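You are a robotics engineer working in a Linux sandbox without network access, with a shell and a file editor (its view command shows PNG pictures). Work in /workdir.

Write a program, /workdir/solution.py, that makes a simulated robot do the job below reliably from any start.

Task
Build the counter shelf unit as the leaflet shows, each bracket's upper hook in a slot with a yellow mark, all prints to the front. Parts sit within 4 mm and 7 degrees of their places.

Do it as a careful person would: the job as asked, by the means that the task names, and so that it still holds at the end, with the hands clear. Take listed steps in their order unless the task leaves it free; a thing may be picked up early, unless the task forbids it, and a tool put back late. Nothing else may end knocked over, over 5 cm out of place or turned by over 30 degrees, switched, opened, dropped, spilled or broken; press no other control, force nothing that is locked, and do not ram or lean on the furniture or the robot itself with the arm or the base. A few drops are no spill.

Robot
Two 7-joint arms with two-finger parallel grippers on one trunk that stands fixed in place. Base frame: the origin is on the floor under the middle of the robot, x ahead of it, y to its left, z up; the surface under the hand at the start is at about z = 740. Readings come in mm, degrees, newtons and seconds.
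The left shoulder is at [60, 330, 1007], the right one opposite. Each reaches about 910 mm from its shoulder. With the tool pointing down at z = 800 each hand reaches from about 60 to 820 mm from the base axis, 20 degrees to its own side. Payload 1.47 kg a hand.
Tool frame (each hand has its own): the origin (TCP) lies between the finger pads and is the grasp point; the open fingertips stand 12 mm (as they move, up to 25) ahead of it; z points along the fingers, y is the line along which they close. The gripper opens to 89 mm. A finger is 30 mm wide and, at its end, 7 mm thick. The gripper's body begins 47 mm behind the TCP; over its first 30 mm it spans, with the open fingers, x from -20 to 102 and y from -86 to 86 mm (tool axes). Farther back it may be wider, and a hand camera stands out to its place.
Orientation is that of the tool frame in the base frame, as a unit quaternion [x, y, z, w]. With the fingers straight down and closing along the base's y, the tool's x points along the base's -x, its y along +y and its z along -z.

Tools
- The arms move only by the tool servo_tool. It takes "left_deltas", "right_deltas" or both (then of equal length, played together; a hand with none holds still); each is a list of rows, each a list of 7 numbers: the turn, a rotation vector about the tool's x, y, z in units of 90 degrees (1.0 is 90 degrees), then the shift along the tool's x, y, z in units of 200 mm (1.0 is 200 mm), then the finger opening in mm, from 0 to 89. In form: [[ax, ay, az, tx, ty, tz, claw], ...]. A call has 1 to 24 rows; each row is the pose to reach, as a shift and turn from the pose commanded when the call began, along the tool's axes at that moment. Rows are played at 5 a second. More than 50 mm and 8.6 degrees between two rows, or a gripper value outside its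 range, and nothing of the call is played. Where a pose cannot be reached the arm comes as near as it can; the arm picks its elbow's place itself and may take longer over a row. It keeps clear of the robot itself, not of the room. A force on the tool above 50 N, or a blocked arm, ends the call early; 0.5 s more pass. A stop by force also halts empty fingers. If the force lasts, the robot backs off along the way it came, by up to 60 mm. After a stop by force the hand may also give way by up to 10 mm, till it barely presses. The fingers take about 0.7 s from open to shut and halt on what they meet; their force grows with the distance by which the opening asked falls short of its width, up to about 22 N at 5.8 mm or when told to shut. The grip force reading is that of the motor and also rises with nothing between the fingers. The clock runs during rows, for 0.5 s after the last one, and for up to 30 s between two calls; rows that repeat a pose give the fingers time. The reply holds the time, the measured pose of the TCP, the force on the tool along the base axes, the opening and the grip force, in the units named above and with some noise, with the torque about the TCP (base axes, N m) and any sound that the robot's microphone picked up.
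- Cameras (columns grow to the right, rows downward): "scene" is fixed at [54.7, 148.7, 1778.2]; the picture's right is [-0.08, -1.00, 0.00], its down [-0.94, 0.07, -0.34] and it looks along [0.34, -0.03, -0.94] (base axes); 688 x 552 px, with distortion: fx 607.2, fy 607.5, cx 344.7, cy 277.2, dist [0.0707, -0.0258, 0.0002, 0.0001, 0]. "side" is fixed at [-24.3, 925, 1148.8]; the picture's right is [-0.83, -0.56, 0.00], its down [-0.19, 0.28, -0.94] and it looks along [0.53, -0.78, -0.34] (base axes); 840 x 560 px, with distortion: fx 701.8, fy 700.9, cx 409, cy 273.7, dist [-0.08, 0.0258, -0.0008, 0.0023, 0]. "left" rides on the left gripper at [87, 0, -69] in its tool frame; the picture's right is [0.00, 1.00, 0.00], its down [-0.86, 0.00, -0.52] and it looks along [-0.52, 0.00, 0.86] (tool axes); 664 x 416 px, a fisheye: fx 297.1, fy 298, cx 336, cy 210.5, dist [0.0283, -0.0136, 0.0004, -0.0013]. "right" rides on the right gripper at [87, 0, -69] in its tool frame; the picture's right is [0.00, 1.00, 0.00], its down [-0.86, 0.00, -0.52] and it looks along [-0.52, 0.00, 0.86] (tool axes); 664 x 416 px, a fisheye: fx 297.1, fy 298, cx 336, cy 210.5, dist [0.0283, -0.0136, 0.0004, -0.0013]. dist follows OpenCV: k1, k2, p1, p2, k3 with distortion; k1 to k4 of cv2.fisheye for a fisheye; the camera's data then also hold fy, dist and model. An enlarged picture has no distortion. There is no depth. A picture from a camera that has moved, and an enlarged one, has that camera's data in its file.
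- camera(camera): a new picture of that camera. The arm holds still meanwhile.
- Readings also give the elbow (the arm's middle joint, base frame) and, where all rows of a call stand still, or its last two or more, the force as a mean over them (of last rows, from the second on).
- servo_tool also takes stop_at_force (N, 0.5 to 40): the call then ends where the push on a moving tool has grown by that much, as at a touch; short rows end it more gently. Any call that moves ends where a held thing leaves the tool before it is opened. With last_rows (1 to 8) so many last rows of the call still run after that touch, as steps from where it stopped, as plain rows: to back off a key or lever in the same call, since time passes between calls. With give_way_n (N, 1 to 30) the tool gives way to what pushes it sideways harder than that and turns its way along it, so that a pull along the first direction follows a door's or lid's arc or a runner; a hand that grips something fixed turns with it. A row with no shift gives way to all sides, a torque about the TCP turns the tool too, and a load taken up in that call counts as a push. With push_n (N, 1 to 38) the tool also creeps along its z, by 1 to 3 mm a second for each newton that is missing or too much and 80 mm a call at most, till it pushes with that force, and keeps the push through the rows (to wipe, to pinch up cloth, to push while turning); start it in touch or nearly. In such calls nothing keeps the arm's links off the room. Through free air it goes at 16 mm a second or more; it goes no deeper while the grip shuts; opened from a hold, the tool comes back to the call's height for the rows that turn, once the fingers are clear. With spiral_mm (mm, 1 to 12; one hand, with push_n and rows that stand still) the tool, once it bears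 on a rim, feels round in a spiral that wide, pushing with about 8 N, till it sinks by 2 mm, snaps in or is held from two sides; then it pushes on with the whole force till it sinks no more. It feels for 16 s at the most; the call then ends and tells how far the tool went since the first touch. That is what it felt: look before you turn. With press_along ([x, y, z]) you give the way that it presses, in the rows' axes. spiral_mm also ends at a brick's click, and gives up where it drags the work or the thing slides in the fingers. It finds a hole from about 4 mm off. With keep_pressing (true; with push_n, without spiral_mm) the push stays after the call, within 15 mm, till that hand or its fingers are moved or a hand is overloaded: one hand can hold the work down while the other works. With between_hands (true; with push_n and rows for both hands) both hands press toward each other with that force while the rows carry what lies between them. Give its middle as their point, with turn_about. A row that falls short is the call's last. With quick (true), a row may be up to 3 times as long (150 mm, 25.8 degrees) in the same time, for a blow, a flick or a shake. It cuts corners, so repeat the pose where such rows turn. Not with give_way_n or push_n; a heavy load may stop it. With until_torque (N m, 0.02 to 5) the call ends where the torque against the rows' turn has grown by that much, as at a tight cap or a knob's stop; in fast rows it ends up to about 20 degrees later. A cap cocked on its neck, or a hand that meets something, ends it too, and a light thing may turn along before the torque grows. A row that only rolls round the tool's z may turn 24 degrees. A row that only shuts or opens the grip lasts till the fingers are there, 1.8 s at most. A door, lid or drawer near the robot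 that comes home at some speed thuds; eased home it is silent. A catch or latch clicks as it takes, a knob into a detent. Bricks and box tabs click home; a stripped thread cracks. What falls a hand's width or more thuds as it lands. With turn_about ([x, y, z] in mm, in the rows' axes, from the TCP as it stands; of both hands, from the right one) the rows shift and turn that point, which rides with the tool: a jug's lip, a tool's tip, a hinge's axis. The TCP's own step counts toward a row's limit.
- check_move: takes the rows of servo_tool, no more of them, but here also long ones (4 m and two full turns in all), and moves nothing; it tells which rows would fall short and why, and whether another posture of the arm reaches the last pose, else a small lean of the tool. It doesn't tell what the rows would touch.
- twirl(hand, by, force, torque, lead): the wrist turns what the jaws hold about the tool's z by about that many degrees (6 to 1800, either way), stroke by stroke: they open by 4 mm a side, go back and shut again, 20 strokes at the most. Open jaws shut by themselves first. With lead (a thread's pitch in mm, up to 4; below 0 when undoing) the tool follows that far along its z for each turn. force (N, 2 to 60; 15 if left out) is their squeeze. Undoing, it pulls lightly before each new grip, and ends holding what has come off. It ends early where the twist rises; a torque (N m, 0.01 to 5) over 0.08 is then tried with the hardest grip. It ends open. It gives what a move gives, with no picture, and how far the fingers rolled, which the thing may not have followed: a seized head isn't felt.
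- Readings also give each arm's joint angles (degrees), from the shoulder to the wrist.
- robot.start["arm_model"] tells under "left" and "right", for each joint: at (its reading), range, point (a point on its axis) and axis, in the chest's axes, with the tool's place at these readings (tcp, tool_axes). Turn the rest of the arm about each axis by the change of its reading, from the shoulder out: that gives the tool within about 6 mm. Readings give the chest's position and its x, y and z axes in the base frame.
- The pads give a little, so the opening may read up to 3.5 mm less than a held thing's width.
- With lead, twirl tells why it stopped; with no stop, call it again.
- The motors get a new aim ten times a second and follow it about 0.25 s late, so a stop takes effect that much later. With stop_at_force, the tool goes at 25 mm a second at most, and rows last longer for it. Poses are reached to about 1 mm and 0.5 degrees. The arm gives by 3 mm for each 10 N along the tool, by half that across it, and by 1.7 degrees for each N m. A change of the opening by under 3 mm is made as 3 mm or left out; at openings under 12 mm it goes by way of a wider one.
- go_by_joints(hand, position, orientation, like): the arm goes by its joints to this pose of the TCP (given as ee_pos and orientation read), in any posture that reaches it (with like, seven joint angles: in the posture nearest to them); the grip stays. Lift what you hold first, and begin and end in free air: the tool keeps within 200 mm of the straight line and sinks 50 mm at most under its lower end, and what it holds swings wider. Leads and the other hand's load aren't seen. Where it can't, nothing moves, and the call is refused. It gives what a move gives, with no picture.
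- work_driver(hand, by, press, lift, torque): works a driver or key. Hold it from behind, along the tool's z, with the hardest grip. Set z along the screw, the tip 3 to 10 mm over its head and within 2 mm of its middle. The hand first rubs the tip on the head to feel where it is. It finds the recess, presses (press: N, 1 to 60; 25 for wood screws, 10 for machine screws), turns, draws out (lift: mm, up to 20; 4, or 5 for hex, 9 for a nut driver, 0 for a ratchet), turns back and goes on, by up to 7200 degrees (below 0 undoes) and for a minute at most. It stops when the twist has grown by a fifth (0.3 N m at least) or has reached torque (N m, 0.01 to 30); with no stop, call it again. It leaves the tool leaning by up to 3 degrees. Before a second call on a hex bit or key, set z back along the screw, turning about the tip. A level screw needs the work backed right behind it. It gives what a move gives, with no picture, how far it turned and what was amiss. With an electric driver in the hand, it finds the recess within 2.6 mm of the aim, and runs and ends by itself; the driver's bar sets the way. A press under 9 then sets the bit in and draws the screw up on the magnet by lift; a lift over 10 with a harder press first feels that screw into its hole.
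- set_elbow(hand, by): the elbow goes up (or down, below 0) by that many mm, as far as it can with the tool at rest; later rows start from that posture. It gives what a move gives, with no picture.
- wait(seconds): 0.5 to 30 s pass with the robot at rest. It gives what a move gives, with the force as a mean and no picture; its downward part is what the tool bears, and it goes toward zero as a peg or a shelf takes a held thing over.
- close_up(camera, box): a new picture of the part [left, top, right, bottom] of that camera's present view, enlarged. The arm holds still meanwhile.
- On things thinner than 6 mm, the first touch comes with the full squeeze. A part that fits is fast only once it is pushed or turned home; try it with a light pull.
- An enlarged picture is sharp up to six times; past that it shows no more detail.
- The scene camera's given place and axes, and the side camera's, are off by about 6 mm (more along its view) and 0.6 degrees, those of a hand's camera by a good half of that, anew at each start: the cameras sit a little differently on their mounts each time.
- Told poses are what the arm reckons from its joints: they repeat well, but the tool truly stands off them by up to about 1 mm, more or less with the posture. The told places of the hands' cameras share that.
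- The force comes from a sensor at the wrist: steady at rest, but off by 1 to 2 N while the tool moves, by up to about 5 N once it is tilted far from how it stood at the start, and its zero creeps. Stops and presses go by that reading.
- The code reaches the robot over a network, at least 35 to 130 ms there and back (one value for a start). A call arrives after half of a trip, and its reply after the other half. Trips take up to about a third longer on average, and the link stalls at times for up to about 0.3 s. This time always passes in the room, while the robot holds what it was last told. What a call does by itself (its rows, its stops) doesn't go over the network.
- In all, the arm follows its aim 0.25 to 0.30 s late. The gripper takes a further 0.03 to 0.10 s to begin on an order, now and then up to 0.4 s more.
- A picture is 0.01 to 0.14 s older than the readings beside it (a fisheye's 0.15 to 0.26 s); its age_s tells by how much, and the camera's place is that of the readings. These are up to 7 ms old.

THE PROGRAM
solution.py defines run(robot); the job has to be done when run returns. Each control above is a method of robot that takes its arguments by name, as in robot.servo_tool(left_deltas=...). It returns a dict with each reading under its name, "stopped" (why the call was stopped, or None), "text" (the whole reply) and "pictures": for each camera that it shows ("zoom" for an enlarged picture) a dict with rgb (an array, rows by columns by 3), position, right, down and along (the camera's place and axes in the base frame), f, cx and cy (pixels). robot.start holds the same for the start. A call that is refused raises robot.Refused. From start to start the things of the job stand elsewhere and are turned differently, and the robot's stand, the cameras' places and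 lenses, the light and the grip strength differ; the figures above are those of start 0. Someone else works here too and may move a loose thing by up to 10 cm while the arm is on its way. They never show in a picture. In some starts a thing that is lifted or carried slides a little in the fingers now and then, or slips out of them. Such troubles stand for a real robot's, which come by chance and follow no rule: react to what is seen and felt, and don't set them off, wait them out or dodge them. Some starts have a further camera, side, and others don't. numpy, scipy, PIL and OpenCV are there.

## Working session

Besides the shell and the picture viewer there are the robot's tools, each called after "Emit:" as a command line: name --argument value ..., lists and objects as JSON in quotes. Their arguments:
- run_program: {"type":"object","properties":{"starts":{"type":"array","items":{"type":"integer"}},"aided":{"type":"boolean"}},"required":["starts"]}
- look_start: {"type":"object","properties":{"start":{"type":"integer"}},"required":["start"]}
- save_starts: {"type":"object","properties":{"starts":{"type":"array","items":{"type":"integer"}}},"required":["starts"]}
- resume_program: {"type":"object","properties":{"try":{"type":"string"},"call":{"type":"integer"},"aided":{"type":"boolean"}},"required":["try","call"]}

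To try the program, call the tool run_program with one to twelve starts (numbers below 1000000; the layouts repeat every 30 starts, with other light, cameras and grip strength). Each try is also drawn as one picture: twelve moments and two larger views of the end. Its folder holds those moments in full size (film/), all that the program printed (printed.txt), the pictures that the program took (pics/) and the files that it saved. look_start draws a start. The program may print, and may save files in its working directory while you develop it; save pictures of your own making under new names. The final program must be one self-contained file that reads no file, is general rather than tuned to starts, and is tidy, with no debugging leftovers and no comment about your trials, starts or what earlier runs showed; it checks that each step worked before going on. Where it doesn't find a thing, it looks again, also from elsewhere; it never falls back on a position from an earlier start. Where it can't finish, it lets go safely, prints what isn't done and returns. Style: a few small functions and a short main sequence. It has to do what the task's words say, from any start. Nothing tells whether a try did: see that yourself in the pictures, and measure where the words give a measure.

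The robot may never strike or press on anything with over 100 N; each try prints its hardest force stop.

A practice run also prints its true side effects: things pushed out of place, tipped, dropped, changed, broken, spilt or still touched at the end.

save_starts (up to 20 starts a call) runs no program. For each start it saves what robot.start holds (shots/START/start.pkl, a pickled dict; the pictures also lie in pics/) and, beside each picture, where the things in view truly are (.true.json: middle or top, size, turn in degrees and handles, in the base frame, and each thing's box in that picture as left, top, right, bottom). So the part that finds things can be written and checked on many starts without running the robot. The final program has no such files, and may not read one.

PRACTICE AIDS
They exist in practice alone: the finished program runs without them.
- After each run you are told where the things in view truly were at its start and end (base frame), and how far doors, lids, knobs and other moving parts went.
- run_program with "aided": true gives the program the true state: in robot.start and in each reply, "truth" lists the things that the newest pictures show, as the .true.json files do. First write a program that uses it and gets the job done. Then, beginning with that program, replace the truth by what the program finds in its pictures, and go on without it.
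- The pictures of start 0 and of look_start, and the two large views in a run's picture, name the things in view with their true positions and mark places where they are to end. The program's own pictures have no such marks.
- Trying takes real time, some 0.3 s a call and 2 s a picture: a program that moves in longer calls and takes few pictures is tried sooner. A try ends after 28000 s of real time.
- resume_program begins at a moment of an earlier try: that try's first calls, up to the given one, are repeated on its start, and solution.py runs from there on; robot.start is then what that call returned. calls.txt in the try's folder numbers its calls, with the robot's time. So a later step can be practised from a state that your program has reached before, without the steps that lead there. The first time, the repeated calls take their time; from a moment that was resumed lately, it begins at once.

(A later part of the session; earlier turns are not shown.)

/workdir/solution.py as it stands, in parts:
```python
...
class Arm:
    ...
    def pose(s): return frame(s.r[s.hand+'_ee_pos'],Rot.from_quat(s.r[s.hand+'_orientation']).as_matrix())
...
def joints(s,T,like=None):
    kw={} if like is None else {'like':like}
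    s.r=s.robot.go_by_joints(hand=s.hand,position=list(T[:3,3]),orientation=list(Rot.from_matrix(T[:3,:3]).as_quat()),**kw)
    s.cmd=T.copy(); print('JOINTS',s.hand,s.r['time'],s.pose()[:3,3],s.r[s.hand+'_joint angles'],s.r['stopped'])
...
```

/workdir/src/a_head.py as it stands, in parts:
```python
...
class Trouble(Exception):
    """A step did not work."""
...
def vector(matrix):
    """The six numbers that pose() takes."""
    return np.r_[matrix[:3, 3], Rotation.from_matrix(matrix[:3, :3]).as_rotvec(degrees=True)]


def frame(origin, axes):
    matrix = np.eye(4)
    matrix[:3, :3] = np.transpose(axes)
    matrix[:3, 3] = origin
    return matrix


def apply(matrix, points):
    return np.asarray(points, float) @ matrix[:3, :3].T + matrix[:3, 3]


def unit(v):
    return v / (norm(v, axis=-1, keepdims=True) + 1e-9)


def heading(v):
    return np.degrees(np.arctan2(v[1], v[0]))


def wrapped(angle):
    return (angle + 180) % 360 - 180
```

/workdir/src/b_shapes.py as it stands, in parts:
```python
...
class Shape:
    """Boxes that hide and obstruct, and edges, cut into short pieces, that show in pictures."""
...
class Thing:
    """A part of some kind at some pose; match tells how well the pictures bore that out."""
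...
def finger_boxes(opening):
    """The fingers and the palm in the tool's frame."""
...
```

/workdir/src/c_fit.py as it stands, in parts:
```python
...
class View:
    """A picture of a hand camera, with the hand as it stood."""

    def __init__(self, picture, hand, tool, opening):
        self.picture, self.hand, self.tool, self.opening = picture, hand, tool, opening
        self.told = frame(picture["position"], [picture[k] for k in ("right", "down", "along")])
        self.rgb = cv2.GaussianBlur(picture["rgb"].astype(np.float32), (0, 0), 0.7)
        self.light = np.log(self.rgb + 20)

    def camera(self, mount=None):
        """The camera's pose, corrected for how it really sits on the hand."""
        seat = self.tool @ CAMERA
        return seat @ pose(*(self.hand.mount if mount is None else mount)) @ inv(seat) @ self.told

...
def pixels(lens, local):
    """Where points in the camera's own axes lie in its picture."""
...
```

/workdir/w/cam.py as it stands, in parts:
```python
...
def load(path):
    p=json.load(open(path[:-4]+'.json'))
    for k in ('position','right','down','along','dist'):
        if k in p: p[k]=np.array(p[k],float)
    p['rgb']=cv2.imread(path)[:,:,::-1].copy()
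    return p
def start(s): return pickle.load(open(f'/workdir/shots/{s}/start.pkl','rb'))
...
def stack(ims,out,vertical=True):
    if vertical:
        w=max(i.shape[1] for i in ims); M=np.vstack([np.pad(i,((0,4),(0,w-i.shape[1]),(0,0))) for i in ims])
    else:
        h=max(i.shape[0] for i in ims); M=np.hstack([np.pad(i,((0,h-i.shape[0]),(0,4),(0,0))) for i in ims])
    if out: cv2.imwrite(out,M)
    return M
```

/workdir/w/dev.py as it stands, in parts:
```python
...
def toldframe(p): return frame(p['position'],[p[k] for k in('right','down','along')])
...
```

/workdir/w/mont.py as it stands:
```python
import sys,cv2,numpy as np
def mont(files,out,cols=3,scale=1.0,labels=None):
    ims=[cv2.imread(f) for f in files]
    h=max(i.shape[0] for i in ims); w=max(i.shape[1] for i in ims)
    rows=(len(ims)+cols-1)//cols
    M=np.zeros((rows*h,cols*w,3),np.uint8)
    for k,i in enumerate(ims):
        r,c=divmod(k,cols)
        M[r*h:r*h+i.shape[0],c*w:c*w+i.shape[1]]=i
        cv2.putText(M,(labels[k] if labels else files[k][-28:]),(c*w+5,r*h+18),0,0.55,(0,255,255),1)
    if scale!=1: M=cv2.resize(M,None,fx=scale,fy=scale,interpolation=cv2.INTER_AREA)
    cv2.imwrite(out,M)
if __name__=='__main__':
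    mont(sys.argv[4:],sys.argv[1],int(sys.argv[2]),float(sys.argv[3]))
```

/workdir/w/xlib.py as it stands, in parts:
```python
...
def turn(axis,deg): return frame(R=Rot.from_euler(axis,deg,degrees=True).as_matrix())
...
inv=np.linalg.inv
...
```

```bash
cd /workdir; python3 - <<'E'
import sys; sys.path.insert(0,'w')
from dev import *
for s in range(0,30):
    d=pickle.load(open(f'shots/{s}/start.pkl','rb')); o=[]
    for h in('left','right'):
        T=frame(d[h+'_ee_pos'],Rotation.from_quat(d[h+'_orientation']).as_matrix().T)
        p=d['pictures'][h]; o.append(vector(inv(CAMERA)@inv(T)@toldframe(p)))
    print(s,o[0],o[1],p['f'],p['rgb'].shape,d['chest position'],d['arm_model']['left']['point'][0],d['left_ee_pos'])
E
```

```text
0 [-0.33  0.17 -0.48  0.01 -0.05  0.08] [ 0.3   0.52 -0.01  0.06 -0.    0.  ] 297.1 (416, 664, 3) [-0.0, 0.0, 1007.1] [60.0, 330.0, 0.0] [441.1, 270.7, 1064.5]
1 [ 0.57  0.64 -0.08  0.05 -0.02  0.07] [-0.5   0.22  0.02  0.07 -0.    0.01] 297.1 (416, 664, 3) [0.0, -0.1, 1006.9] [60.0, 330.0, 0.0] [481.9, 255.3, 990.9]
2 [-0.1   1.   -0.1   0.02  0.05 -0.04] [-0.22 -0.32 -0.43  0.05  0.02  0.02] 297.1 (416, 664, 3) [-0.0, -0.0, 1007.1] [60.0, 330.0, 0.0] [444.5, 461.6, 1008.6]
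3 [-0.4   0.47 -0.24  0.07 -0.01 -0.12] [ 0.27  0.22  0.02 -0.02  0.02  0.01] 297.1 (416, 664, 3) [0.1, -0.1, 1007.1] [60.0, 330.0, 0.0] [423.8, 186.2, 1012.1]
4 [ 0.24  0.19 -0.44  0.04  0.07  0.01] [-0.3   0.68  0.15 -0.06 -0.   -0.03] 297.1 (416, 664, 3) [0.0, -0.0, 1007.0] [60.0, 330.0, 0.0] [437.9, 149.6, 1005.3]
5 [-0.5   0.28 -0.39  0.05  0.    0.06] [ 0.5   0.16 -0.26  0.07 -0.07  0.03] 297.1 (416, 664, 3) [-0.1, -0.1, 1007.0] [60.0, 330.0, 0.0] [389.5, 249.7, 1061.4]
6 [-0.23  0.53 -0.5   0.01 -0.11  0.02] [ 0.1   0.04 -0.18  0.03 -0.07  0.04] 297.1 (416, 664, 3) [0.2, 0.2, 1007.0] [60.0, 330.0, 0.0] [384.6, 257.7, 1093.1]
7 [ 0.17  1.1   0.05  0.04  0.05 -0.01] [-0.4   0.39 -0.14  0.12  0.05 -0.05] 297.1 (416, 664, 3) [0.1, 0.0, 1007.0] [60.0, 330.0, 0.0] [414.5, 316.0, 1050.5]
8 [ 0.    0.63 -0.08  0.03 -0.02  0.02] [-0.5   0.32  0.16  0.01 -0.09 -0.01] 297.1 (416, 664, 3) [-0.2, -0.1, 1007.0] [60.0, 330.0, 0.0] [420.2, 194.3, 1056.2]
9 [-0.1   0.89  0.07  0.11 -0.01 -0.08] [-0.2  -0.07 -0.27  0.05 -0.04 -0.1 ] 297.1 (416, 664, 3) [-0.0, 0.0, 1007.0] [60.0, 330.0, 0.0] [423.4, 186.6, 1010.9]
10 [ 0.2   0.91 -0.15  0.03 -0.   -0.  ] [-0.43  0.08  0.05 -0.    0.05  0.02] 297.1 (416, 664, 3) [-0.0, -0.1, 1006.9] [60.0, 330.0, 0.0] [432.7, 162.0, 1035.3]
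11 [-0.16  0.52 -0.27  0.05 -0.04 -0.03] [-0.16 -0.38 -0.34  0.02  0.01 -0.07] 297.1 (416, 664, 3) [0.0, 0.1, 1006.8] [60.0, 330.0, 0.0] [392.9, 245.1, 1093.7]
12 [ 0.47  0.4  -0.46  0.08  0.04  0.11] [-0.43  0.74  0.33  0.13  0.03  0.14] 297.1 (416, 664, 3) [0.1, -0.0, 1007.0] [60.0, 330.0, 0.0] [390.9, 248.1, 1055.1]
13 [-0.46  0.45  0.3   0.14  0.09  0.04] [ 0.2   0.14 -0.03  0.14  0.09  0.02] 297.1 (416, 664, 3) [0.1, -0.1, 1006.9] [60.0, 330.0, 0.0] [428.6, 175.8, 1076.7]
14 [-0.3   0.52 -0.59  0.04  0.    0.05] [ 0.9   0.67  0.05 -0.03  0.06  0.05] 297.1 (416, 664, 3) [0.1, -0.0, 1007.0] [60.0, 330.0, 0.0] [545.6, 243.6, 1001.0]
15 [-0.84  0.7  -0.39  0.08  0.1   0.  ] [ 0.3   0.14 -0.03  0.1   0.01 -0.05] 297.1 (416, 664, 3) [-0.0, 0.1, 1007.0] [60.0, 330.0, 0.0] [419.9, 194.3, 1063.9]
16 [ 0.14  1.18  0.05  0.08 -0.07 -0.01] [-0.5  -0.09 -0.05  0.03 -0.04 -0.03] 297.1 (416, 664, 3) [-0.1, -0.0, 1006.8] [60.0, 330.0, 0.0] [370.9, 276.7, 1094.6]
17 [ 0.3   0.82 -0.2   0.02  0.02  0.01] [-0.19  0.2   0.24 -0.   -0.02  0.01] 297.1 (416, 664, 3) [0.1, -0.1, 1007.0] [60.0, 330.0, 0.0] [421.3, 191.3, 1062.9]
18 [ 0.17  0.16 -0.26  0.01 -0.03 -0.07] [ 0.5   0.5   0.53  0.01  0.01 -0.1 ] 297.1 (416, 664, 3) [-0.0, -0.0, 1007.0] [60.0, 330.0, 0.0] [455.0, 279.5, 1037.8]
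19 [ 0.46  0.22 -0.56  0.02  0.03 -0.05] [-0.34  0.62  0.41  0.07  0.09  0.06] 297.1 (416, 664, 3) [0.1, -0.0, 1006.9] [60.0, 330.0, 0.0] [414.7, 205.5, 1093.2]
20 [-0.52  1.03  0.04  0.06  0.04 -0.01] [-0.37 -0.05 -0.5   0.11  0.02 -0.02] 297.1 (416, 664, 3) [-0.0, -0.1, 1007.1] [60.0, 330.0, 0.0] [382.5, 260.1, 1060.7]
21 [ 0.1   0.86 -0.07 -0.    0.01 -0.03] [-0.15 -0.07 -0.28 -0.05 -0.09  0.04] 297.1 (416, 664, 3) [0.0, 0.0, 1006.9] [60.0, 330.0, 0.0] [437.6, 243.4, 1024.5]
22 [-0.53  0.67  0.05  0.02  0.04 -0.  ] [ 0.3  -0.41  0.1   0.02  0.04  0.06] 297.1 (416, 664, 3) [0.1, -0.1, 1007.0] [60.0, 330.0, 0.0] [439.5, 359.5, 1078.4]
23 [ 0.4   0.86 -0.07  0.11 -0.06 -0.05] [-0.66  0.6   0.04  0.21 -0.14 -0.04] 297.1 (416, 664, 3) [-0.0, 0.0, 1007.1] [60.0, 330.0, 0.0] [495.8, 198.1, 992.1]
24 [-0.1   0.15 -0.52  0.03  0.02 -0.04] [ 0.4   0.7   0.19  0.03 -0.04 -0.  ] 297.1 (416, 664, 3) [-0.1, -0.1, 1007.1] [60.0, 330.0, 0.0] [364.2, 285.2, 1093.6]
25 [-0.4   0.32 -0.42  0.06  0.02  0.05] [ 0.7   0.03  0.14  0.1  -0.02  0.03] 297.1 (416, 664, 3) [-0.1, -0.0, 1007.0] [60.0, 330.0, 0.0] [459.5, 271.1, 1008.0]
26 [ 0.2   0.06 -0.4   0.07 -0.02  0.08] [-0.13  0.58  0.    0.06 -0.09  0.13] 297.1 (416, 664, 3) [0.1, -0.2, 1006.9] [60.0, 330.0, 0.0] [473.5, 248.8, 1003.8]
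27 [-0.05  0.47 -0.77  0.13  0.03  0.1 ] [0.3  0.63 0.5  0.04 0.04 0.07] 297.1 (416, 664, 3) [0.2, 0.0, 1007.1] [60.0, 330.0, 0.0] [454.1, 462.6, 1042.8]
28 [-0.4   0.34 -0.38  0.05  0.08 -0.09] [ 0.6   0.09  0.05  0.06  0.06 -0.13] 297.1 (416, 664, 3) [0.0, -0.0, 1006.9] [60.0, 330.0, 0.0] [421.4, 189.9, 1068.4]
29 [0.2  1.13 0.18 0.02 0.14 0.02] [-0.5  -0.31 -0.07 -0.02  0.09  0.  ] 297.1 (416, 664, 3) [-0.0, 0.1, 1006.9] [60.0, 330.0, 0.0] [473.0, 239.3, 1002.2]
```

```bash
cd /workdir && python3 - <<'E'
import re
s=open('src/c_fit.py').read()
s=s.replace('''    def __init__(self, picture, hand, tool, opening):
        self.picture, self.hand, self.tool, self.opening = picture, hand, tool, opening
        self.told = frame(picture["position"], [picture[k] for k in ("right", "down", "along")])
''','''    def __init__(self, picture, hand, tool, opening):
        self.picture, self.hand, self.tool, self.opening = picture, hand, tool, opening
        self.told = frame(picture["position"], [picture[k] for k in ("right", "down", "along")])
''')
open('src/c_fit.py','w').write(s)
E
cat > src/d_hand.py <<'E'

# ---------------------------------------------------------------- the hands

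def tool_pose(position, camera_side, lean=0.0):
    """Fingers down, the camera toward a compass angle; lean swings the fingers toward the camera's side."""
    return pose(*position, rz=camera_side) @ pose(ry=-lean) @ pose(rx=180)


def glide(start, goal, turns=0, step=45.0):
    """Poses along a straight line, turning about the vertical by the short way plus whole turns."""
    x, y, z, w = Rotation.from_matrix(goal[:3, :3] @ start[:3, :3].T).as_quat()
    twist = wrapped(2 * np.degrees(np.arctan2(z, w))) + 360 * turns
    swing = vector(pose(rz=-twist) @ goal @ inv(start))[3:]
    line = goal[:3, 3] - start[:3, 3]
    count = int(max(norm(line) / step, (abs(twist) + norm(swing)) / 8)) + 1
    path = []
    for share in np.arange(1, count + 1) / count:
        path.append(pose(rz=twist * share) @ pose(0, 0, 0, *(swing * share)) @ start)
        path[-1][:3, 3] = start[:3, 3] + share * line
    return path


class Hand:
    """One arm with its gripper and camera."""

    def __init__(self, robot, name):
        self.robot, self.name = robot, name
        self.side = 1 if name == "left" else -1
        self.shoulder = np.add(robot.start["chest position"], robot.start["arm_model"][name]["point"][0])
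        self.lens = robot.start["pictures"][name]
        self.mount, self.claw = np.zeros(6), 89.0
        self.read(robot.start)

    def read(self, reply):
        reading = {key[len(self.name) + 1:]: value for key, value in reply.items() if key.startswith(self.name)}
        self.pose = frame(reading["ee_pos"], Rotation.from_quat(reading["orientation"]).as_matrix().T)
        self.force, self.opening = np.array(reading["force"]), reading["opening"]
        self.joints, self.stopped = np.array(reading["joint angles"]), reply["stopped"]

    def play(self, path, claw=None, **options):
        """Go through the poses; False if the robot stopped on the way."""
        self.claw = self.claw if claw is None else claw
        start = self.pose
        for first in range(0, len(path), 24):
            steps = [vector(inv(start) @ p) for p in path[first:first + 24]]
            rows = [[*(s[3:] / 90), *(s[:3] / 200), self.claw] for s in steps]
            self.read(self.robot.servo_tool(**{self.name + "_deltas": rows}, **options))
            if self.stopped:
                return False
            start = path[first:first + 24][-1]
        return True

    def move(self, goal, step=45.0, **options):
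        return self.play(glide(self.pose, goal, step=step), **options)

    def shift(self, by, step=45.0, **options):
        return self.move(pose(*by) @ self.pose, step, **options)

    def grip(self, claw):
        self.play([self.pose] * 2, claw)

    def rest(self):
        self.read(self.robot.wait(seconds=0.5))

    def look(self, at=None):
        """A picture at rest: the whole view, or a close-up that takes in the given points."""
        self.rest()
        if at is None:
            picture = self.robot.camera(camera=self.name)["pictures"][self.name]
        else:
            size = np.array(self.lens["rgb"].shape[1::-1])
            spots = pixels(self.lens, apply(inv(self.pose @ CAMERA @ pose(*self.mount)), at))
            low, high = np.clip(spots.min(0) - 6, 0, size), np.clip(spots.max(0) + 6, 0, size)
            half = np.minimum(max(50, (high - low).max() / 2), size / 2)
            middle = np.clip((low + high) / 2, half, size - half)
            frame_box = [int(v) for v in (*(middle - half), *(middle + half))]
            picture = self.robot.close_up(camera=self.name, box=frame_box)["pictures"]["zoom"]
        return View(picture, self, self.pose, self.opening)

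E
cat > w/rec.py <<'E'

# ---- dev recorder
import pickle as _pk, time as _tm
np.set_printoptions(precision=2,suppress=True,linewidth=200)
_LOG=[]; _TRUTH=[None]; _TAG=['']
_look0=Hand.look
def _look(self,at=None):
    v=_look0(self,at)
    _LOG.append(dict(pic={k:x for k,x in v.picture.items() if k!='rgb'},hand=self.name,tool=v.tool,opening=v.opening,mount=self.mount.copy(),joints=self.joints,tag=_TAG[0],truth=_TRUTH[0]))
    _pk.dump(_LOG,open('views.pkl','wb')); return v
Hand.look=_look
class _Spy:
    def __init__(s,r): s.r=r; s.start=r.start; s.Refused=r.Refused; s.n=0; s.time=0
    def __getattr__(s,k):
        f=getattr(s.r,k)
        def g(**kw):
            r=f(**kw); s.n+=1; s.time=r.get('time',s.time); s.last=r
            if r.get('truth'): _TRUTH[0]=r['truth']
            if r.get('stopped'): print('   [%d] stop: %s'%(s.n,r['stopped'][:70]))
            return r
        return g
_run0=run
def run(robot):
    global SPY
    SPY=_Spy(robot); t=_tm.time(); c=_tm.process_time()
    _run0(SPY); print('calls',SPY.n,'sim',SPY.time,'real %.0f cpu %.0f'%(_tm.time()-t,_tm.process_time()-c))
E
cat > w/x1.py <<'E'
def run(robot):
    L,R=Hand(robot,'left'),Hand(robot,'right')
    def say(h): print(h.name,h.pose[:3,3],h.joints)
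    for h in (L,R):
        h.shift((0,0,1150-h.pose[2,3]))
    for h in (R,L):
        g=tool_pose((330,h.side*480,1170),0,25)
        # unwind toward j7=0
        p=[glide(h.pose,g,k) for k in(-1,0,1)]
        tw=[wrapped(heading(g[:3,0])-heading(h.pose[:3,0]))+360*k for k in(-1,0,1)]
        want=h.joints[6]*(1 if h.side<0 else -1)
        k=int(np.argmin(np.abs(np.array(tw)-want))); print(tw,want)
        h.play(p[k]); say(h)
    for h,pts in ((L,[(350,460),(590,430),(590,170),(350,200)]),(R,[(350,-300),(590,-280),(590,-30),(350,-50)])):
        for x,y in pts:
            h.move(tool_pose((x,y,1170),0,25)); _TAG[0]='survey'; h.look(); say(h)
        h.move(tool_pose((330,h.side*480,1170),0,25))
E
cat > b.sh <<'E'
#!/bin/bash
# b.sh x1  -> experiment build; b.sh dev -> full + recorder; b.sh -> final
cd /workdir
if [ -z "$1" ]; then cat src/*.py > solution.py
elif [ "$1" = dev ]; then cat src/*.py w/rec.py > solution.py
else cat src/*.py w/$1.py w/rec.py > solution.py; fi
python3 -c "import ast;ast.parse(open('/workdir/solution.py').read())"; wc -l solution.py
E
chmod +x b.sh; ./b.sh x1
```

```text
407 solution.py
```

Emit:
run_program --starts '[2]' --aided true

```text
start 2: the program ran to its end; ended at 49 s after 32 calls; force stops 0; side effects: none; picture: runs/012_start2/film.png
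truly, at the start (base frame, mm): shelf base middle [488.0, 205.0, 761.0], turned -92.0 degrees; slotted upright middle [622.0, 0.0, 856.0], turned 4.0 degrees; back panel middle [408.0, -47.0, 794.0], turned -88.0 degrees; slotted upright middle [602.0, 139.0, 856.0], turned -124.0 degrees; back panel middle [463.0, -45.0, 794.0], turned -88.0 degrees; shelf bracket middle [312.0, 299.0, 765.0], turned -94.0 degrees; shelf divider middle [327.0, 330.0, 764.0], turned -4.0 degrees; shelf bracket middle [307.0, 238.0, 765.0], turned -94.0 degrees; shelf divider middle [323.0, 268.0, 764.0], turned -4.0 degrees; metal shelf middle [296.0, 486.0, 757.0], turned -96.0 degrees; price fence middle [313.0, -50.0, 761.0], turned -88.0 degrees; shelf bracket middle [303.0, 176.0, 765.0], turned -94.0 degrees; shelf divider middle [318.0, 206.0, 764.0], turned -4.0 degrees; shelf bracket middle [299.0, 114.0, 765.0], turned -94.0 degrees; shelf divider middle [314.0, 144.0, 764.0], turned -4.0 degrees; metal shelf middle [427.0, 489.0, 757.0], turned -92.0 degrees
truly, at the end (base frame, mm): shelf base middle [488.0, 205.0, 761.0], turned -92.0 degrees; slotted upright middle [622.0, 0.0, 856.0], turned 4.0 degrees; back panel middle [408.0, -47.0, 794.0], turned -88.0 degrees; slotted upright middle [602.0, 139.0, 856.0], turned -124.0 degrees; back panel middle [463.0, -45.0, 794.0], turned -88.0 degrees; shelf bracket middle [312.0, 299.0, 765.0], turned -94.0 degrees; shelf divider middle [327.0, 330.0, 764.0], turned -4.0 degrees; shelf bracket middle [307.0, 238.0, 765.0], turned -94.0 degrees; shelf divider middle [323.0, 268.0, 764.0], turned -4.0 degrees; metal shelf middle [296.0, 486.0, 757.0], turned -96.0 degrees; price fence middle [313.0, -50.0, 761.0],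 turned -88.0 degrees; shelf bracket middle [303.0, 176.0, 765.0], turned -94.0 degrees; shelf divider middle [318.0, 206.0, 764.0], turned -4.0 degrees; shelf bracket middle [299.0, 114.0, 765.0], turned -94.0 degrees; shelf divider middle [314.0, 144.0, 764.0], turned -4.0 degrees; metal shelf middle [427.0, 489.0, 757.0], turned -92.0 degrees
[np.float64(-180.11459152082898), np.float64(179.88540847917102), np.float64(539.885408479171)] -146.4
right [ 329.7 -479.8 1169.9] [-22.4 -48.   -9.8 129.3   5.3  76.6 -30.5]
[np.float64(-180.11459140623776), np.float64(179.88540859376224), np.float64(539.8854085937622)] -150.9
left [ 329.6  480.3 1168.8] [-21.8 -48.2 -10.2 129.7   4.9  76.3 -30.4]
left [ 349.7  459.3 1170. ] [-20.9 -46.8  -7.1 129.3   6.3  74.9 -27.4]
left [ 590.   431.7 1171.1] [-15.7  -5.7   2.5  98.4   6.5  63.2 -14.5]
left [ 589.6  170.3 1167.8] [-2.8 -3.  21.9 95.8 -7.8 63.5 21.4]
left [ 351.3  199.2 1169.5] [  2.8 -49.3  16.6 129.2   5.5  74.6  16.1]
right [ 350.  -299.8 1170.1] [-19.3 -55.8  12.8 132.4  15.   77.9  -9.6]
right [ 589.6 -279.7 1170.9] [-26.   -8.9  29.4 100.9   2.7  61.9   3.4]
right [ 588.8  -31.  1169.1] [ -6.   15.5  50.1  77.5 -29.2  74.1  44.4]
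right [ 351.6  -49.5 1168.9] [ -1.3 -36.3  37.7 115.5   7.6  73.3  33.5]
calls 32 sim 48.7 real 29 cpu 0
```

```bash
cd /workdir; ls runs/012_start2 runs/012_start2/pics | head -40; python3 w/mont.py w/m1.png 2 1 $(ls runs/012_start2/pics/*.png | tail -8)
```

```text
runs/012_start2:
calls.txt
film
film.png
pics
printed.txt
solution.py
views.pkl

runs/012_start2/pics:
000_left.json
000_left.png
000_right.json
000_right.png
000_scene.json
000_scene.png
000_side.json
000_side.png
011_left.json
011_left.png
015_left.json
015_left.png
018_left.json
018_left.png
022_left.json
022_left.png
027_right.json
027_right.png
030_right.json
030_right.png
034_right.json
034_right.png
037_right.json
037_right.png
```

View /workdir/w/m1.png

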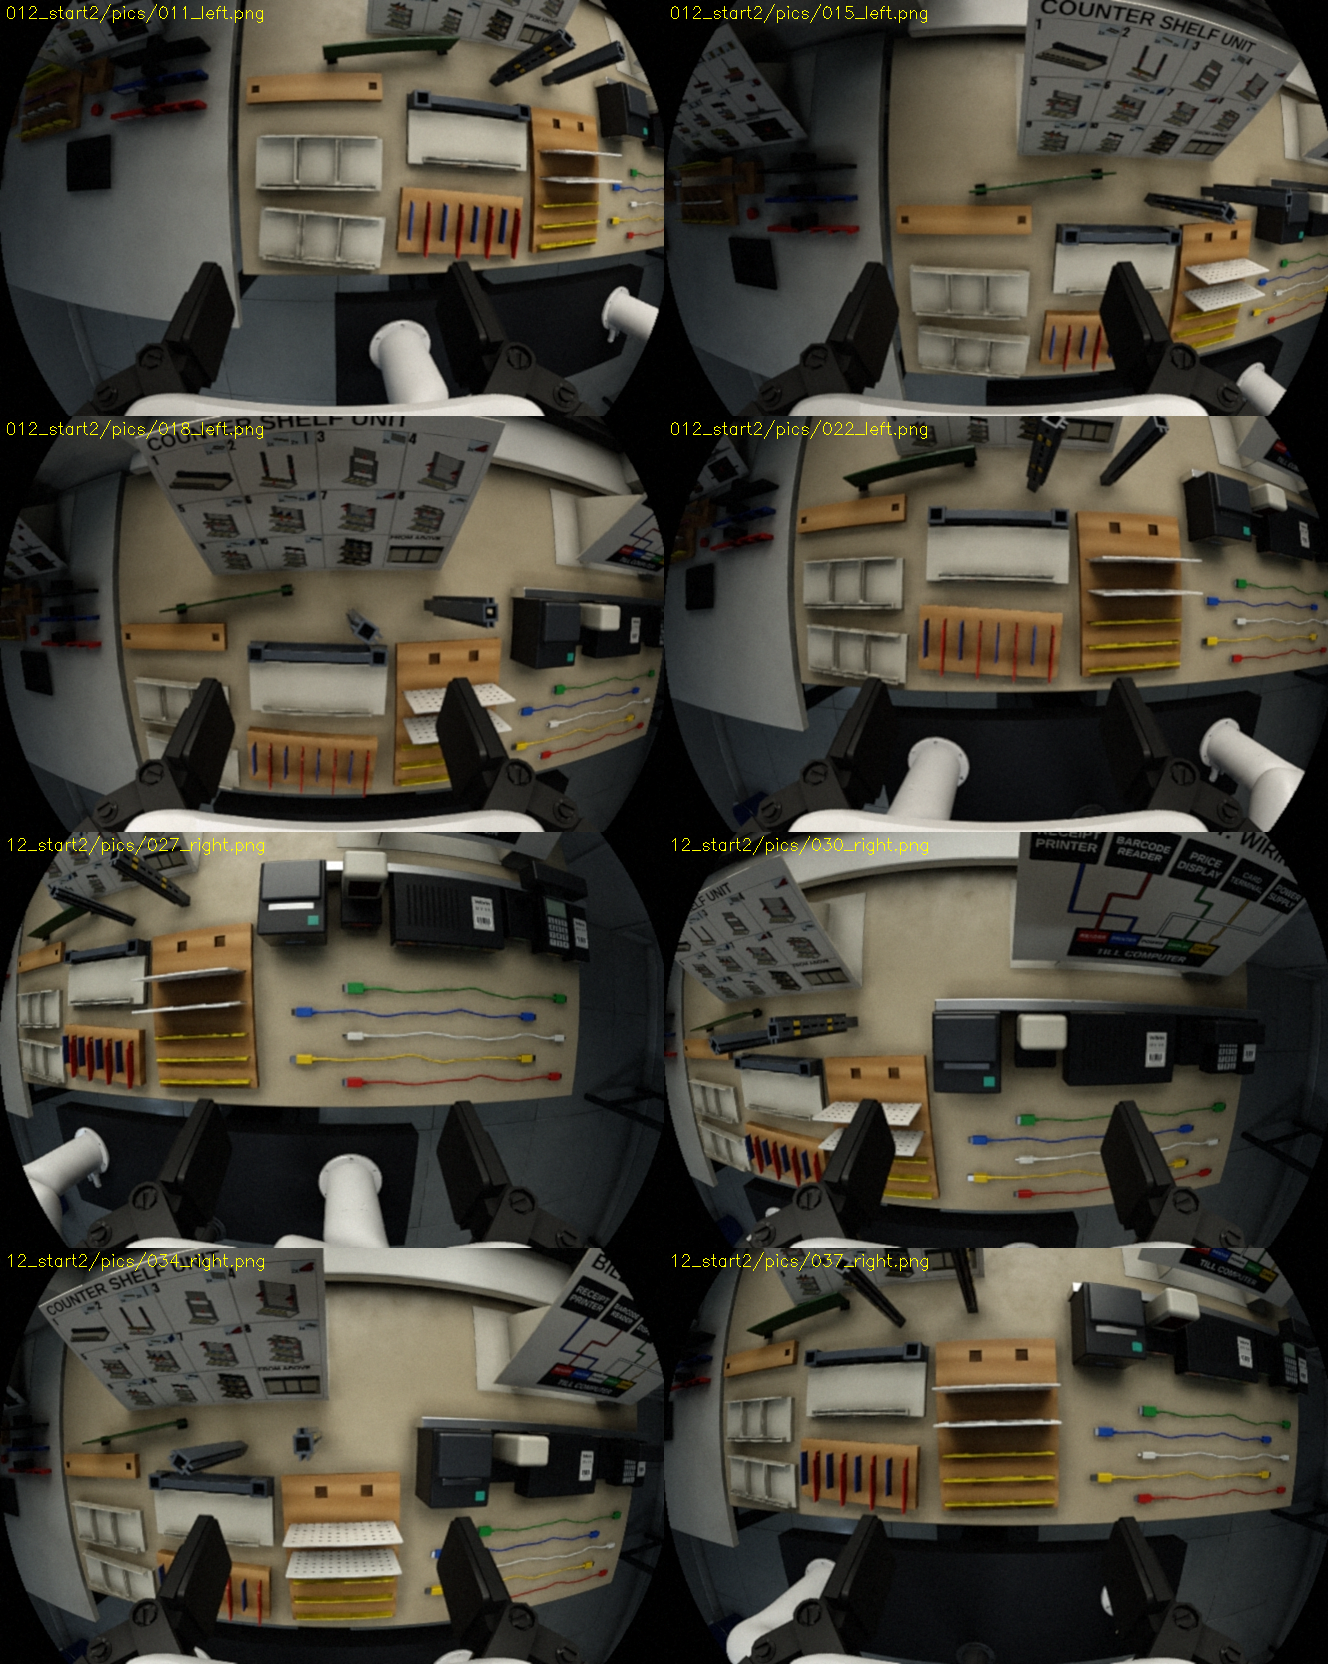

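```bash
cd /workdir && python3 - <<'E'
s=open('src/d_hand.py').read()
old=s[s.index('def glide('):s.index('class Hand:')]
new='''class Turn:
    """The way from one orientation to another: about the vertical, the short way plus whole turns."""

    def __init__(self, start, goal, turns=0):
        *_, z, w = Rotation.from_matrix(goal[:3, :3] @ start[:3, :3].T).as_quat()
        self.start, self.twist = start, wrapped(2 * np.degrees(np.arctan2(z, w))) + 360 * turns
        self.swing = vector(pose(rz=-self.twist) @ goal @ inv(start))[3:]
        self.angle = abs(self.twist) + norm(self.swing)

    def path(self, stops, step):
        """Poses along straight lines between stops, each a position and a share of the turn."""
        rows = []
        for a, b in zip(stops, stops[1:]):
            count = int(max(norm(b[:3] - a[:3]) / step, abs(b[3] - a[3]) * self.angle / 8)) + 1
            rows += list(np.linspace(a, b, count + 1)[1:])
        rows = np.array(rows)
        turned = (Rotation.from_rotvec(rows[:, 3:] * [0, 0, self.twist], degrees=True)
                  * Rotation.from_rotvec(rows[:, 3:] * self.swing, degrees=True))
        path = np.tile(np.eye(4), (len(rows), 1, 1))
        path[:, :3, :3], path[:, :3, 3] = turned.as_matrix() @ self.start[:3, :3], rows[:, :3]
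        return path


def glide(start, goal, step=45.0, turns=0):
    return Turn(start, goal, turns).path([np.r_[start[:3, 3], 0], np.r_[goal[:3, 3], 1]], step)


'''
s=s.replace(old,new).replace('glide(self.pose, goal, step=step)','glide(self.pose, goal, step)')
s=s.replace('''    def play(self''','''    def posture(self, path):
        """For each pose, with the elbow up: wrist, elbow, stretch of the arm, bend and spin of the wrist."""
        path = np.reshape(path, (-1, 4, 4))
        along, up = path[:, :3, 2], np.array([0, 0, 1.0])
        heel = path[:, :3, 3] - 247 * along - self.shoulder
        forearm = unit(heel)
        for _ in range(3):
            out = unit(forearm - (forearm * along).sum(1, keepdims=True) * along)
            wrist = heel - 76 * out
            stretch, ahead = norm(wrist, axis=1, keepdims=True), unit(wrist)
            above = unit(up - ahead[:, 2:] * ahead)
            slope = np.arccos(np.clip((stretch ** 2 + 351 ** 2 - 298 ** 2) / (2 * 351 * stretch), -1, 1))
            forearm = np.cos(slope + 0.22) * ahead - np.sin(slope + 0.22) * above
        elbow = wrist - 351 * (np.cos(slope) * ahead - np.sin(slope) * above)
        bend = np.degrees(np.arccos((forearm * along).sum(1).clip(-1, 1)))
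        spin = np.degrees(np.arctan2((out * path[:, :3, 1]).sum(1), (out * path[:, :3, 0]).sum(1)))
        return wrist + self.shoulder, elbow + self.shoulder, stretch[:, 0], bend, spin

    def play(self''')
open('src/d_hand.py','w').write(s)
E
python3 - <<'E'
import sys; sys.path.insert(0,'/workdir/w')
from dev import *
d=pickle.load(open('/workdir/shots/2/start.pkl','rb'))
class Rb: start=d
H={h:Hand(Rb,h) for h in('left','right')}
for h in H.values(): print([x[0] for x in h.posture(h.pose)],h.joints)
for v in pickle.load(open('/workdir/runs/012_start2/views.pkl','rb')):
    j=v['joints']; a=np.radians(j[3]+10.16+12.75); L=np.sqrt(297.7**2+351.2**2-2*297.7*351.2*np.cos(a))
    print(np.array([x[0] for x in H[v['hand']].posture(v['tool'])[2:]]),j,round(L), vector(inv(CAMERA)@inv(v['tool'])@toldframe(v['pic'])))
E
```

```text
[array([ 372.6 ,  436.99, 1255.6 ]), array([  43.76,  324.44, 1304.61]), np.float64(413.41826534624624), np.float64(69.36929813870746), np.float64(161.10583874799784)] [-70.1 -19.9  45.1 123.8  14.8  71.2 148.4]
[array([ 394.8 , -107.56, 1247.  ]), array([ 105.79, -299.57, 1299.98]), np.float64(468.1049587837617), np.float64(68.7128107701821), np.float64(146.51429273975947)] [  29.7    0.4    3.9  111.     0.    68.6 -146.5]
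[391.39  76.74 -31.81] [-20.9 -46.8  -7.1 129.3   6.3  74.9 -27.4] 630 [-0.17  0.23 -0.62  0.11  0.04  0.02]
[514.18  63.36 -14.04] [-15.7  -5.7   2.5  98.4   6.5  63.2 -14.5] 566 [ 0.27  0.02 -0.25  0.1  -0.05 -0.01]
[523.3   63.81  21.97] [-2.8 -3.  21.9 95.8 -7.8 63.5 21.4] 559 [ 0.3   0.06 -0.03  0.14 -0.04 -0.07]
[392.4   76.63  31.93] [  2.8 -49.3  16.6 129.2   5.5  74.6  16.1] 630 [ 0.15  0.2  -0.32  0.16 -0.07  0.01]
[374.57  75.86  -7.48] [-19.3 -55.8  12.8 132.4  15.   77.9  -9.6] 634 [ 0.19  0.97 -0.03  0.06  0.12 -0.1 ]
[505.38  62.04  -7.53] [-26.   -8.9  29.4 100.9   2.7  61.9   3.4] 573 [-0.29  0.67  0.03  0.05  0.05 -0.15]
[574.98  70.58 -36.37] [ -6.   15.5  50.1  77.5 -29.2  74.1  44.4] 500 [ 0.15  1.17 -0.01  0.15  0.05 -0.05]
[452.71  76.84 -55.92] [ -1.3 -36.3  37.7 115.5   7.6  73.3  33.5] 607 [ 0.05  1.16  0.09  0.17  0.04 -0.07]
```

```bash
cd /workdir && cat > src/e_plan.py <<'E'

# ---------------------------------------------------------------- keeping clear

def skin(boxes, spacing=9.0):
    """Points all over the faces of the boxes."""
    points = []
    for low, high in boxes:
        axes = [np.linspace(a, b, int((b - a) / spacing) + 2) for a, b in zip(low, high)]
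        grid = np.stack(np.meshgrid(*axes), -1).reshape(-1, 3)
        points.append(grid[((grid == low) | (grid == high)).any(1)])
    return np.vstack(points)


BODY = skin([box(36, 52, (-150, -77)), box((-62, -36), 25, (-120, -77)), box(42, 42, (-290, -150)),
             box((66, 116), 22, (-104, -60)), box((36, 92), 12, (-128, -92))])
LIMB = skin([box(42, 42, 42)], 14)


class Relief:
    """How high the things stand over each spot of the table, widened by a few margins."""

    MARGINS, CELL, CORNER = (3, 10, 24), 2.0, np.array([-100.0, -900.0])

    def __init__(self, things):
        heights = np.full((900, 650), TABLE, np.float32)
        for thing in things:
            for block in thing.shape.boxes:
                corners = apply(thing.pose, list(itertools.product(*block.T)))
                hull = cv2.convexHull(np.rint((corners[:, :2] - self.CORNER) / self.CELL).astype(np.int32))
                patch = cv2.fillConvexPoly(np.zeros_like(heights), hull, float(corners[:, 2].max()))
                np.maximum(heights, patch, out=heights)
        discs = [cv2.getStructuringElement(cv2.MORPH_ELLIPSE, (m | 1, m | 1)) for m in self.MARGINS]
        self.layers = np.stack([cv2.dilate(heights, disc) + m for disc, m in zip(discs, self.MARGINS)])

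    def crowding(self, points):
        """For each row of points, how many of the margins it breaks."""
        x, y = np.moveaxis(np.rint((points[..., :2] - self.CORNER) / self.CELL).astype(int), -1, 0)
        return (self.layers[:, y.clip(0, 899), x.clip(0, 649)] > points[..., 2]).any(-1).sum(0)


def hand_points(claw, load=None):
    """The skin of a hand, with what it holds (a thing in the tool's frame)."""
    parts = [BODY, skin(finger_boxes(claw), 7)]
    return np.vstack(parts if load is None else parts + [apply(load.pose, skin(load.shape.boxes))])


def strain(hand, path):
    """How awkward the poses are for the arm: 0 easy, 1 just possible."""
    _, _, stretch, bend, _ = hand.posture(path)
    return np.max([(stretch - 560) / 78, (215 - stretch) / 50, (45 - bend) / 25, (bend - 130) / 25, 0 * bend], 0)


def crowding(hand, path, points, relief):
    """How many margins the hand and the forearm break at each pose."""
    path = np.reshape(path, (-1, 4, 4))
    wrist, elbow = hand.posture(path)[:2]
    limb = np.concatenate([(wrist + k * (elbow - wrist))[:, None] + LIMB for k in (0, 0.2, 0.4)], 1)
    body = points @ path[:, :3, :3].transpose(0, 2, 1) + path[:, None, :3, 3]
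    return relief.crowding(np.concatenate([body, limb], 1))


def winding(hand, path):
    """The wrist's spin along a path that starts where the hand is."""
    spin = np.unwrap(hand.posture([hand.pose, *path])[4], period=360)
    return spin + 360 * np.round((hand.side * hand.joints[6] - spin[0]) / 360)


def route(hand, goal, points, relief):
    """A short path to the goal that the arm can follow and that keeps clear of all things."""
    ends = np.r_[hand.pose[:3, 3], 0], np.r_[goal[:3, 3], 1]
    turn = min((Turn(hand.pose, goal, k) for k in (0, -1, 1)),
               key=lambda t: max(abs(winding(hand, t.path(ends, 45))[-1]), SPIN_LIMIT))
    limit = max(1.0, *strain(hand, [hand.pose, goal])) + 0.03

    def cost(stops):
        path = turn.path([ends[0], *stops, ends[1]], 22)
        spin = np.abs(winding(hand, path))
        awkward = (strain(hand, path) - limit).clip(0).sum() + (spin - max(185, spin[0], spin[-1])).clip(0).sum() / 20
        broken = crowding(hand, path, points, relief)
        return 22 * len(path) + np.array([0, 40, 400, 1e4])[broken].sum() + (1e4 + 1e3 * awkward) * (awkward > 0)

    top = max(ends[0][2], ends[1][2])
    tries = [np.array([[*ends[0][:2], top + up, 0], [*ends[1][:2], top + up, 1]]) for up in (0, 40, 90, 160, 240)]
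    tries = [np.linspace(*ends, 4)[1:3]] + tries
    ranked = sorted(((cost(stops), k) for k, stops in enumerate(tries)))
    for attempt in range(400):
        best = tries[ranked[0][1]]
        if ranked[0][0] < 22 * len(turn.path([ends[0], *best, ends[1]], 22)) + 100 + 5 * attempt:
            break
        stops = tries[ranked[RANDOM.integers(min(4, len(ranked)))][1]]
        stops = stops + RANDOM.normal(size=(2, 4)) * [1, 1, 0.6, 0.004] * RANDOM.choice([15, 50, 120])
        tries.append(stops.clip([180, -620, TABLE, 0], [900, 640, 1300, 1]))
        ranked = sorted(ranked + [(cost(tries[-1]), len(tries) - 1)])
    if ranked[0][0] >= 1e4:
        raise Trouble("no free path")
    return turn.path([ends[0], *tries[ranked[0][1]], ends[1]], 45)


SPIN_LIMIT = 180
E
cat > w/x2.py <<'E'
def aimed(target,dist,side,lean,out,az,off=8):
    T=pose(rx=out*np.sin(np.radians(az)),ry=-out*np.cos(np.radians(az)))@tool_pose((0,0,0),side,lean)
    C=T@CAMERA; d=C[:3,:3]@[0,-np.sin(np.radians(off)),np.cos(np.radians(off))]
    T[:3,3]=np.asarray(target)-d*dist-C[:3,3]; return T
def run(robot):
    L,R=Hand(robot,'left'),Hand(robot,'right')
    tr=robot.start['truth']; b=[t for t in tr if t['name']=='shelf base'][0]
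    SHAPES['wall']=Shape([((150,900),(-450,600),(740,985))]); SHAPES['l']=Shape([((b['centre'][0]+230,1100),(-450,600),(740,1050))])
    rel=Relief([Thing('wall',pose()),Thing('l',pose())]); pts=hand_points(89)
    def say(h): print(h.name,h.pose[:3,3],h.joints,np.array([x[0] for x in h.posture(h.pose)[2:]]))
    def go(h,g):
        h.play(route(h,g,pts,rel)); e=vector(inv(g)@h.pose)
        if np.abs(e).max()>2: print('ERR',e)
    park=lambda h: tool_pose((250,h.side*590,1190),h.side*40,20)
    for h in (L,R): h.shift((0,0,1130-h.pose[2,3]))
    for h in (R,L): go(h,park(h))
    B=np.array(b['centre']); corners=apply(pose(*B,rz=b['yaw']),list(itertools.product((-130,130),(-70,70),(-22,22))))
    for h,ps in ((R,[(380,-300),(610,-280),(600,-30),(380,-50)]),(L,[(380,460),(610,430),(610,170),(380,200)])):
        for x,y in ps:
            go(h,tool_pose((x,y,1170),0,25)); _TAG[0]='survey'; h.look()
        az=heading(B-h.shoulder)
        for spin in ((-135,-45,45,135,0) if h is L else (-90,0,90)):
            best=None
            for dist in (300,340,380,430):
              for lean in (0,15,30):
                for out in (0,10,20,30,40):
                    g=aimed(B,dist,az+spin,lean,out,az)
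                    if strain(h,g)[0]<.8 and crowding(h,g,pts,rel)[0]<2:
                        c=dist+2*out+abs(lean-15)
                        if best is None or c<best[0]: best=(c,g,dist,lean,out)
            if best: go(h,best[1]); _TAG[0]='calib'; h.look(corners); print(spin,best[2:],end=' '); say(h)
        go(h,park(h))
E
./b.sh x2
```

```text
552 solution.py
```

Emit:
run_program --starts '[2,1]' --aided true

```text
start 2: the program ran to its end; ended at 94 s after 56 calls; force stops 0; side effects: none; picture: runs/013_start2/film.png
truly, at the start (base frame, mm): shelf base middle [488.0, 205.0, 761.0], turned -92.0 degrees; slotted upright middle [622.0, 0.0, 856.0], turned 4.0 degrees; back panel middle [408.0, -47.0, 794.0], turned -88.0 degrees; slotted upright middle [602.0, 139.0, 856.0], turned -124.0 degrees; back panel middle [463.0, -45.0, 794.0], turned -88.0 degrees; shelf bracket middle [312.0, 299.0, 765.0], turned -94.0 degrees; shelf divider middle [327.0, 330.0, 764.0], turned -4.0 degrees; shelf bracket middle [307.0, 238.0, 765.0], turned -94.0 degrees; shelf divider middle [323.0, 268.0, 764.0], turned -4.0 degrees; metal shelf middle [296.0, 486.0, 757.0], turned -96.0 degrees; price fence middle [313.0, -50.0, 761.0], turned -88.0 degrees; shelf bracket middle [303.0, 176.0, 765.0], turned -94.0 degrees; shelf divider middle [318.0, 206.0, 764.0], turned -4.0 degrees; shelf bracket middle [299.0, 114.0, 765.0], turned -94.0 degrees; shelf divider middle [314.0, 144.0, 764.0], turned -4.0 degrees; metal shelf middle [427.0, 489.0, 757.0], turned -92.0 degrees
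truly, at the end (base frame, mm): shelf base middle [488.0, 205.0, 761.0], turned -92.0 degrees; slotted upright middle [622.0, 0.0, 856.0], turned 4.0 degrees; back panel middle [408.0, -47.0, 794.0], turned -88.0 degrees; slotted upright middle [602.0, 139.0, 856.0], turned -124.0 degrees; back panel middle [463.0, -45.0, 794.0], turned -88.0 degrees; shelf bracket middle [312.0, 299.0, 765.0], turned -94.0 degrees; shelf divider middle [327.0, 330.0, 764.0], turned -4.0 degrees; shelf bracket middle [307.0, 238.0, 765.0], turned -94.0 degrees; shelf divider middle [323.0, 268.0, 764.0], turned -4.0 degrees; metal shelf middle [296.0, 486.0, 757.0], turned -96.0 degrees; price fence middle [313.0, -50.0, 761.0], turned -88.0 degrees; shelf bracket middle [303.0, 176.0, 765.0], turned -94.0 degrees; shelf divider middle [318.0, 206.0, 764.0], turned -4.0 degrees; shelf bracket middle [299.0, 114.0, 765.0], turned -94.0 degrees; shelf divider middle [314.0, 144.0, 764.0], turned -4.0 degrees; metal shelf middle [427.0, 489.0, 757.0], turned -92.0 degrees
ERR [-0.34  0.68 -2.36 -0.   -0.15 -0.  ]
-90 (380, 15, 10) right [ 445.9  173.9 1043.3] [ 22.7  35.   54.6  72.4 -45.5  82.8 115.6] [ 584.08   72.72 -101.66]
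0 (380, 15, 0) right [ 480.8  196.  1048.7] [ 12.7  46.4  70.1  66.6 -48.5  78.9  21.7] [596.6   67.14  -0.21]
90 (380, 15, 10) right [ 466.6  158.  1043.3] [ -0.8  58.5  90.6  71.2 -49.7  85.6 -68.8] [585.77  73.33 101.72]
ERR [ 2.35 -1.79  0.22 -0.    0.37 -0.33]
-135 (380, 15, 0) left [ 498.3  210.7 1047.8] [  30.1    5.3  -21.1   96.5   10.9   90.8 -143.6] [ 520.85   90.72 -141.86]
-45 (380, 15, 0) left [ 481.5  216.  1048.3] [ 24.2 -16.7 -12.8 123.7   8.5  62.6 -53. ] [416.18  63.51 -55.8 ]
45 (380, 15, 0) left [ 477.9  199.2 1047.6] [ 10.7 -16.   10.7 123.2  -9.2  63.2  53.6] [418.68  63.96  55.83]
135 (380, 15, 0) left [ 494.   194.1 1048.3] [  5.9   5.1  17.5  96.6 -10.7  90.5 143.1] [520.08  90.35 141.74]
0 (380, 15, 0) left [ 476.3  208.1 1048. ] [ 17.3 -20.5  -0.8 128.6  -0.5  56.8   0.4] [394.29  56.96   0.14]
calls 56 sim 93.5 real 54 cpu 2

start 1: the program ran to its end; ended at 96 s after 56 calls; force stops 0; side effects: none; picture: runs/013_start1/film.png
truly, at the start (base frame, mm): shelf base middle [545.0, 182.0, 761.0], turned -180.0 degrees; slotted upright middle [627.0, -48.0, 856.0], turned -117.0 degrees; back panel middle [416.0, -143.0, 794.0], turned -95.0 degrees; slotted upright middle [677.0, -144.0, 856.0], turned 54.0 degrees; back panel middle [471.0, -148.0, 794.0], turned -95.0 degrees; shelf bracket middle [316.0, 197.0, 765.0], turned -91.0 degrees; shelf divider middle [329.0, 228.0, 764.0], turned -1.0 degrees; shelf bracket middle [315.0, 135.0, 765.0], turned -91.0 degrees; shelf divider middle [329.0, 166.0, 764.0], turned -1.0 degrees; metal shelf middle [305.0, 399.0, 757.0], turned -100.0 degrees; price fence middle [321.0, -135.0, 761.0], turned -95.0 degrees; shelf bracket middle [314.0, 73.0, 765.0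], turned -91.0 degrees; shelf divider middle [328.0, 104.0, 764.0], turned -1.0 degrees; shelf bracket middle [313.0, 11.0, 765.0], turned -91.0 degrees; shelf divider middle [327.0, 42.0, 764.0], turned -1.0 degrees; metal shelf middle [479.0, 381.0, 757.0], turned -86.0 degrees
truly, at the end (base frame, mm): shelf base middle [545.0, 182.0, 761.0], turned -180.0 degrees; slotted upright middle [627.0, -48.0, 856.0], turned -117.0 degrees; back panel middle [416.0, -143.0, 794.0], turned -95.0 degrees; slotted upright middle [677.0, -144.0, 856.0], turned 54.0 degrees; back panel middle [471.0, -148.0, 794.0], turned -95.0 degrees; shelf bracket middle [316.0, 197.0, 765.0], turned -91.0 degrees; shelf divider middle [329.0, 228.0, 764.0], turned -1.0 degrees; shelf bracket middle [315.0, 135.0, 765.0], turned -91.0 degrees; shelf divider middle [329.0, 166.0, 764.0], turned -1.0 degrees; metal shelf middle [305.0, 399.0, 757.0], turned -100.0 degrees; price fence middle [321.0, -135.0, 761.0], turned -95.0 degrees; shelf bracket middle [314.0, 73.0, 765.0], turned -91.0 degrees; shelf divider middle [328.0, 104.0, 764.0], turned -1.0 degrees; shelf bracket middle [313.0, 11.0, 765.0], turned -91.0 degrees; shelf divider middle [327.0, 42.0, 764.0], turned -1.0 degrees; metal shelf middle [479.0, 381.0, 757.0], turned -86.0 degrees
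ERR [-0.34  0.7   2.16 -0.29 -0.04 -0.3 ]
ERR [-0.99 -1.15 -2.89  0.31 -0.09  0.05]
-90 (380, 15, 10) right [ 501.5  155.4 1045.3] [ 41.8  31.4  17.6  65.8 -26.   77.4 105.4] [ 603.13   75.4  -100.76]
0 (380, 15, 0) right [ 537.1  172.8 1047.9] [ 27.4  38.2  33.6  59.5 -22.5  73.    9.7] [615.12  70.73   0.1 ]
90 (380, 15, 10) right [ 518.3  137.8 1043.5] [  6.5  41.1  57.   66.8 -20.2  75.8 -83. ] [601.79  75.17 100.96]
-135 (380, 15, 0) left [ 556.1  187.3 1048.1] [  55.4   28.8  -61.3   78.4   31.   100.6 -155.7] [ 570.8    93.97 -140.68]
-45 (380, 15, 0) left [ 539.5  192.8 1048.1] [ 101.4   26.3 -104.7  108.8   40.8   75.4  -75.3] [467.    63.98 -55.43]
45 (380, 15, 0) left [ 534.4  175.9 1047.5] [  98.9   59.  -111.1  107.8   50.9   83.    10.4] [466.09  63.7   55.07]
135 (380, 15, 0) left [ 549.7  172.3 1048.1] [  71.4   65.8 -107.    75.7   53.1  114.6  100.3] [570.89  94.44 140.94]
0 (380, 15, 0) left [ 534.2  184.9 1048.4] [ 104.9   44.9 -111.5  113.6   49.6   74.9  -34.6] [443.21  56.3    0.24]
ERR [ 0.86 -0.22  2.76 -0.31 -0.27 -0.05]
calls 56 sim 95.5 real 57 cpu 2
```

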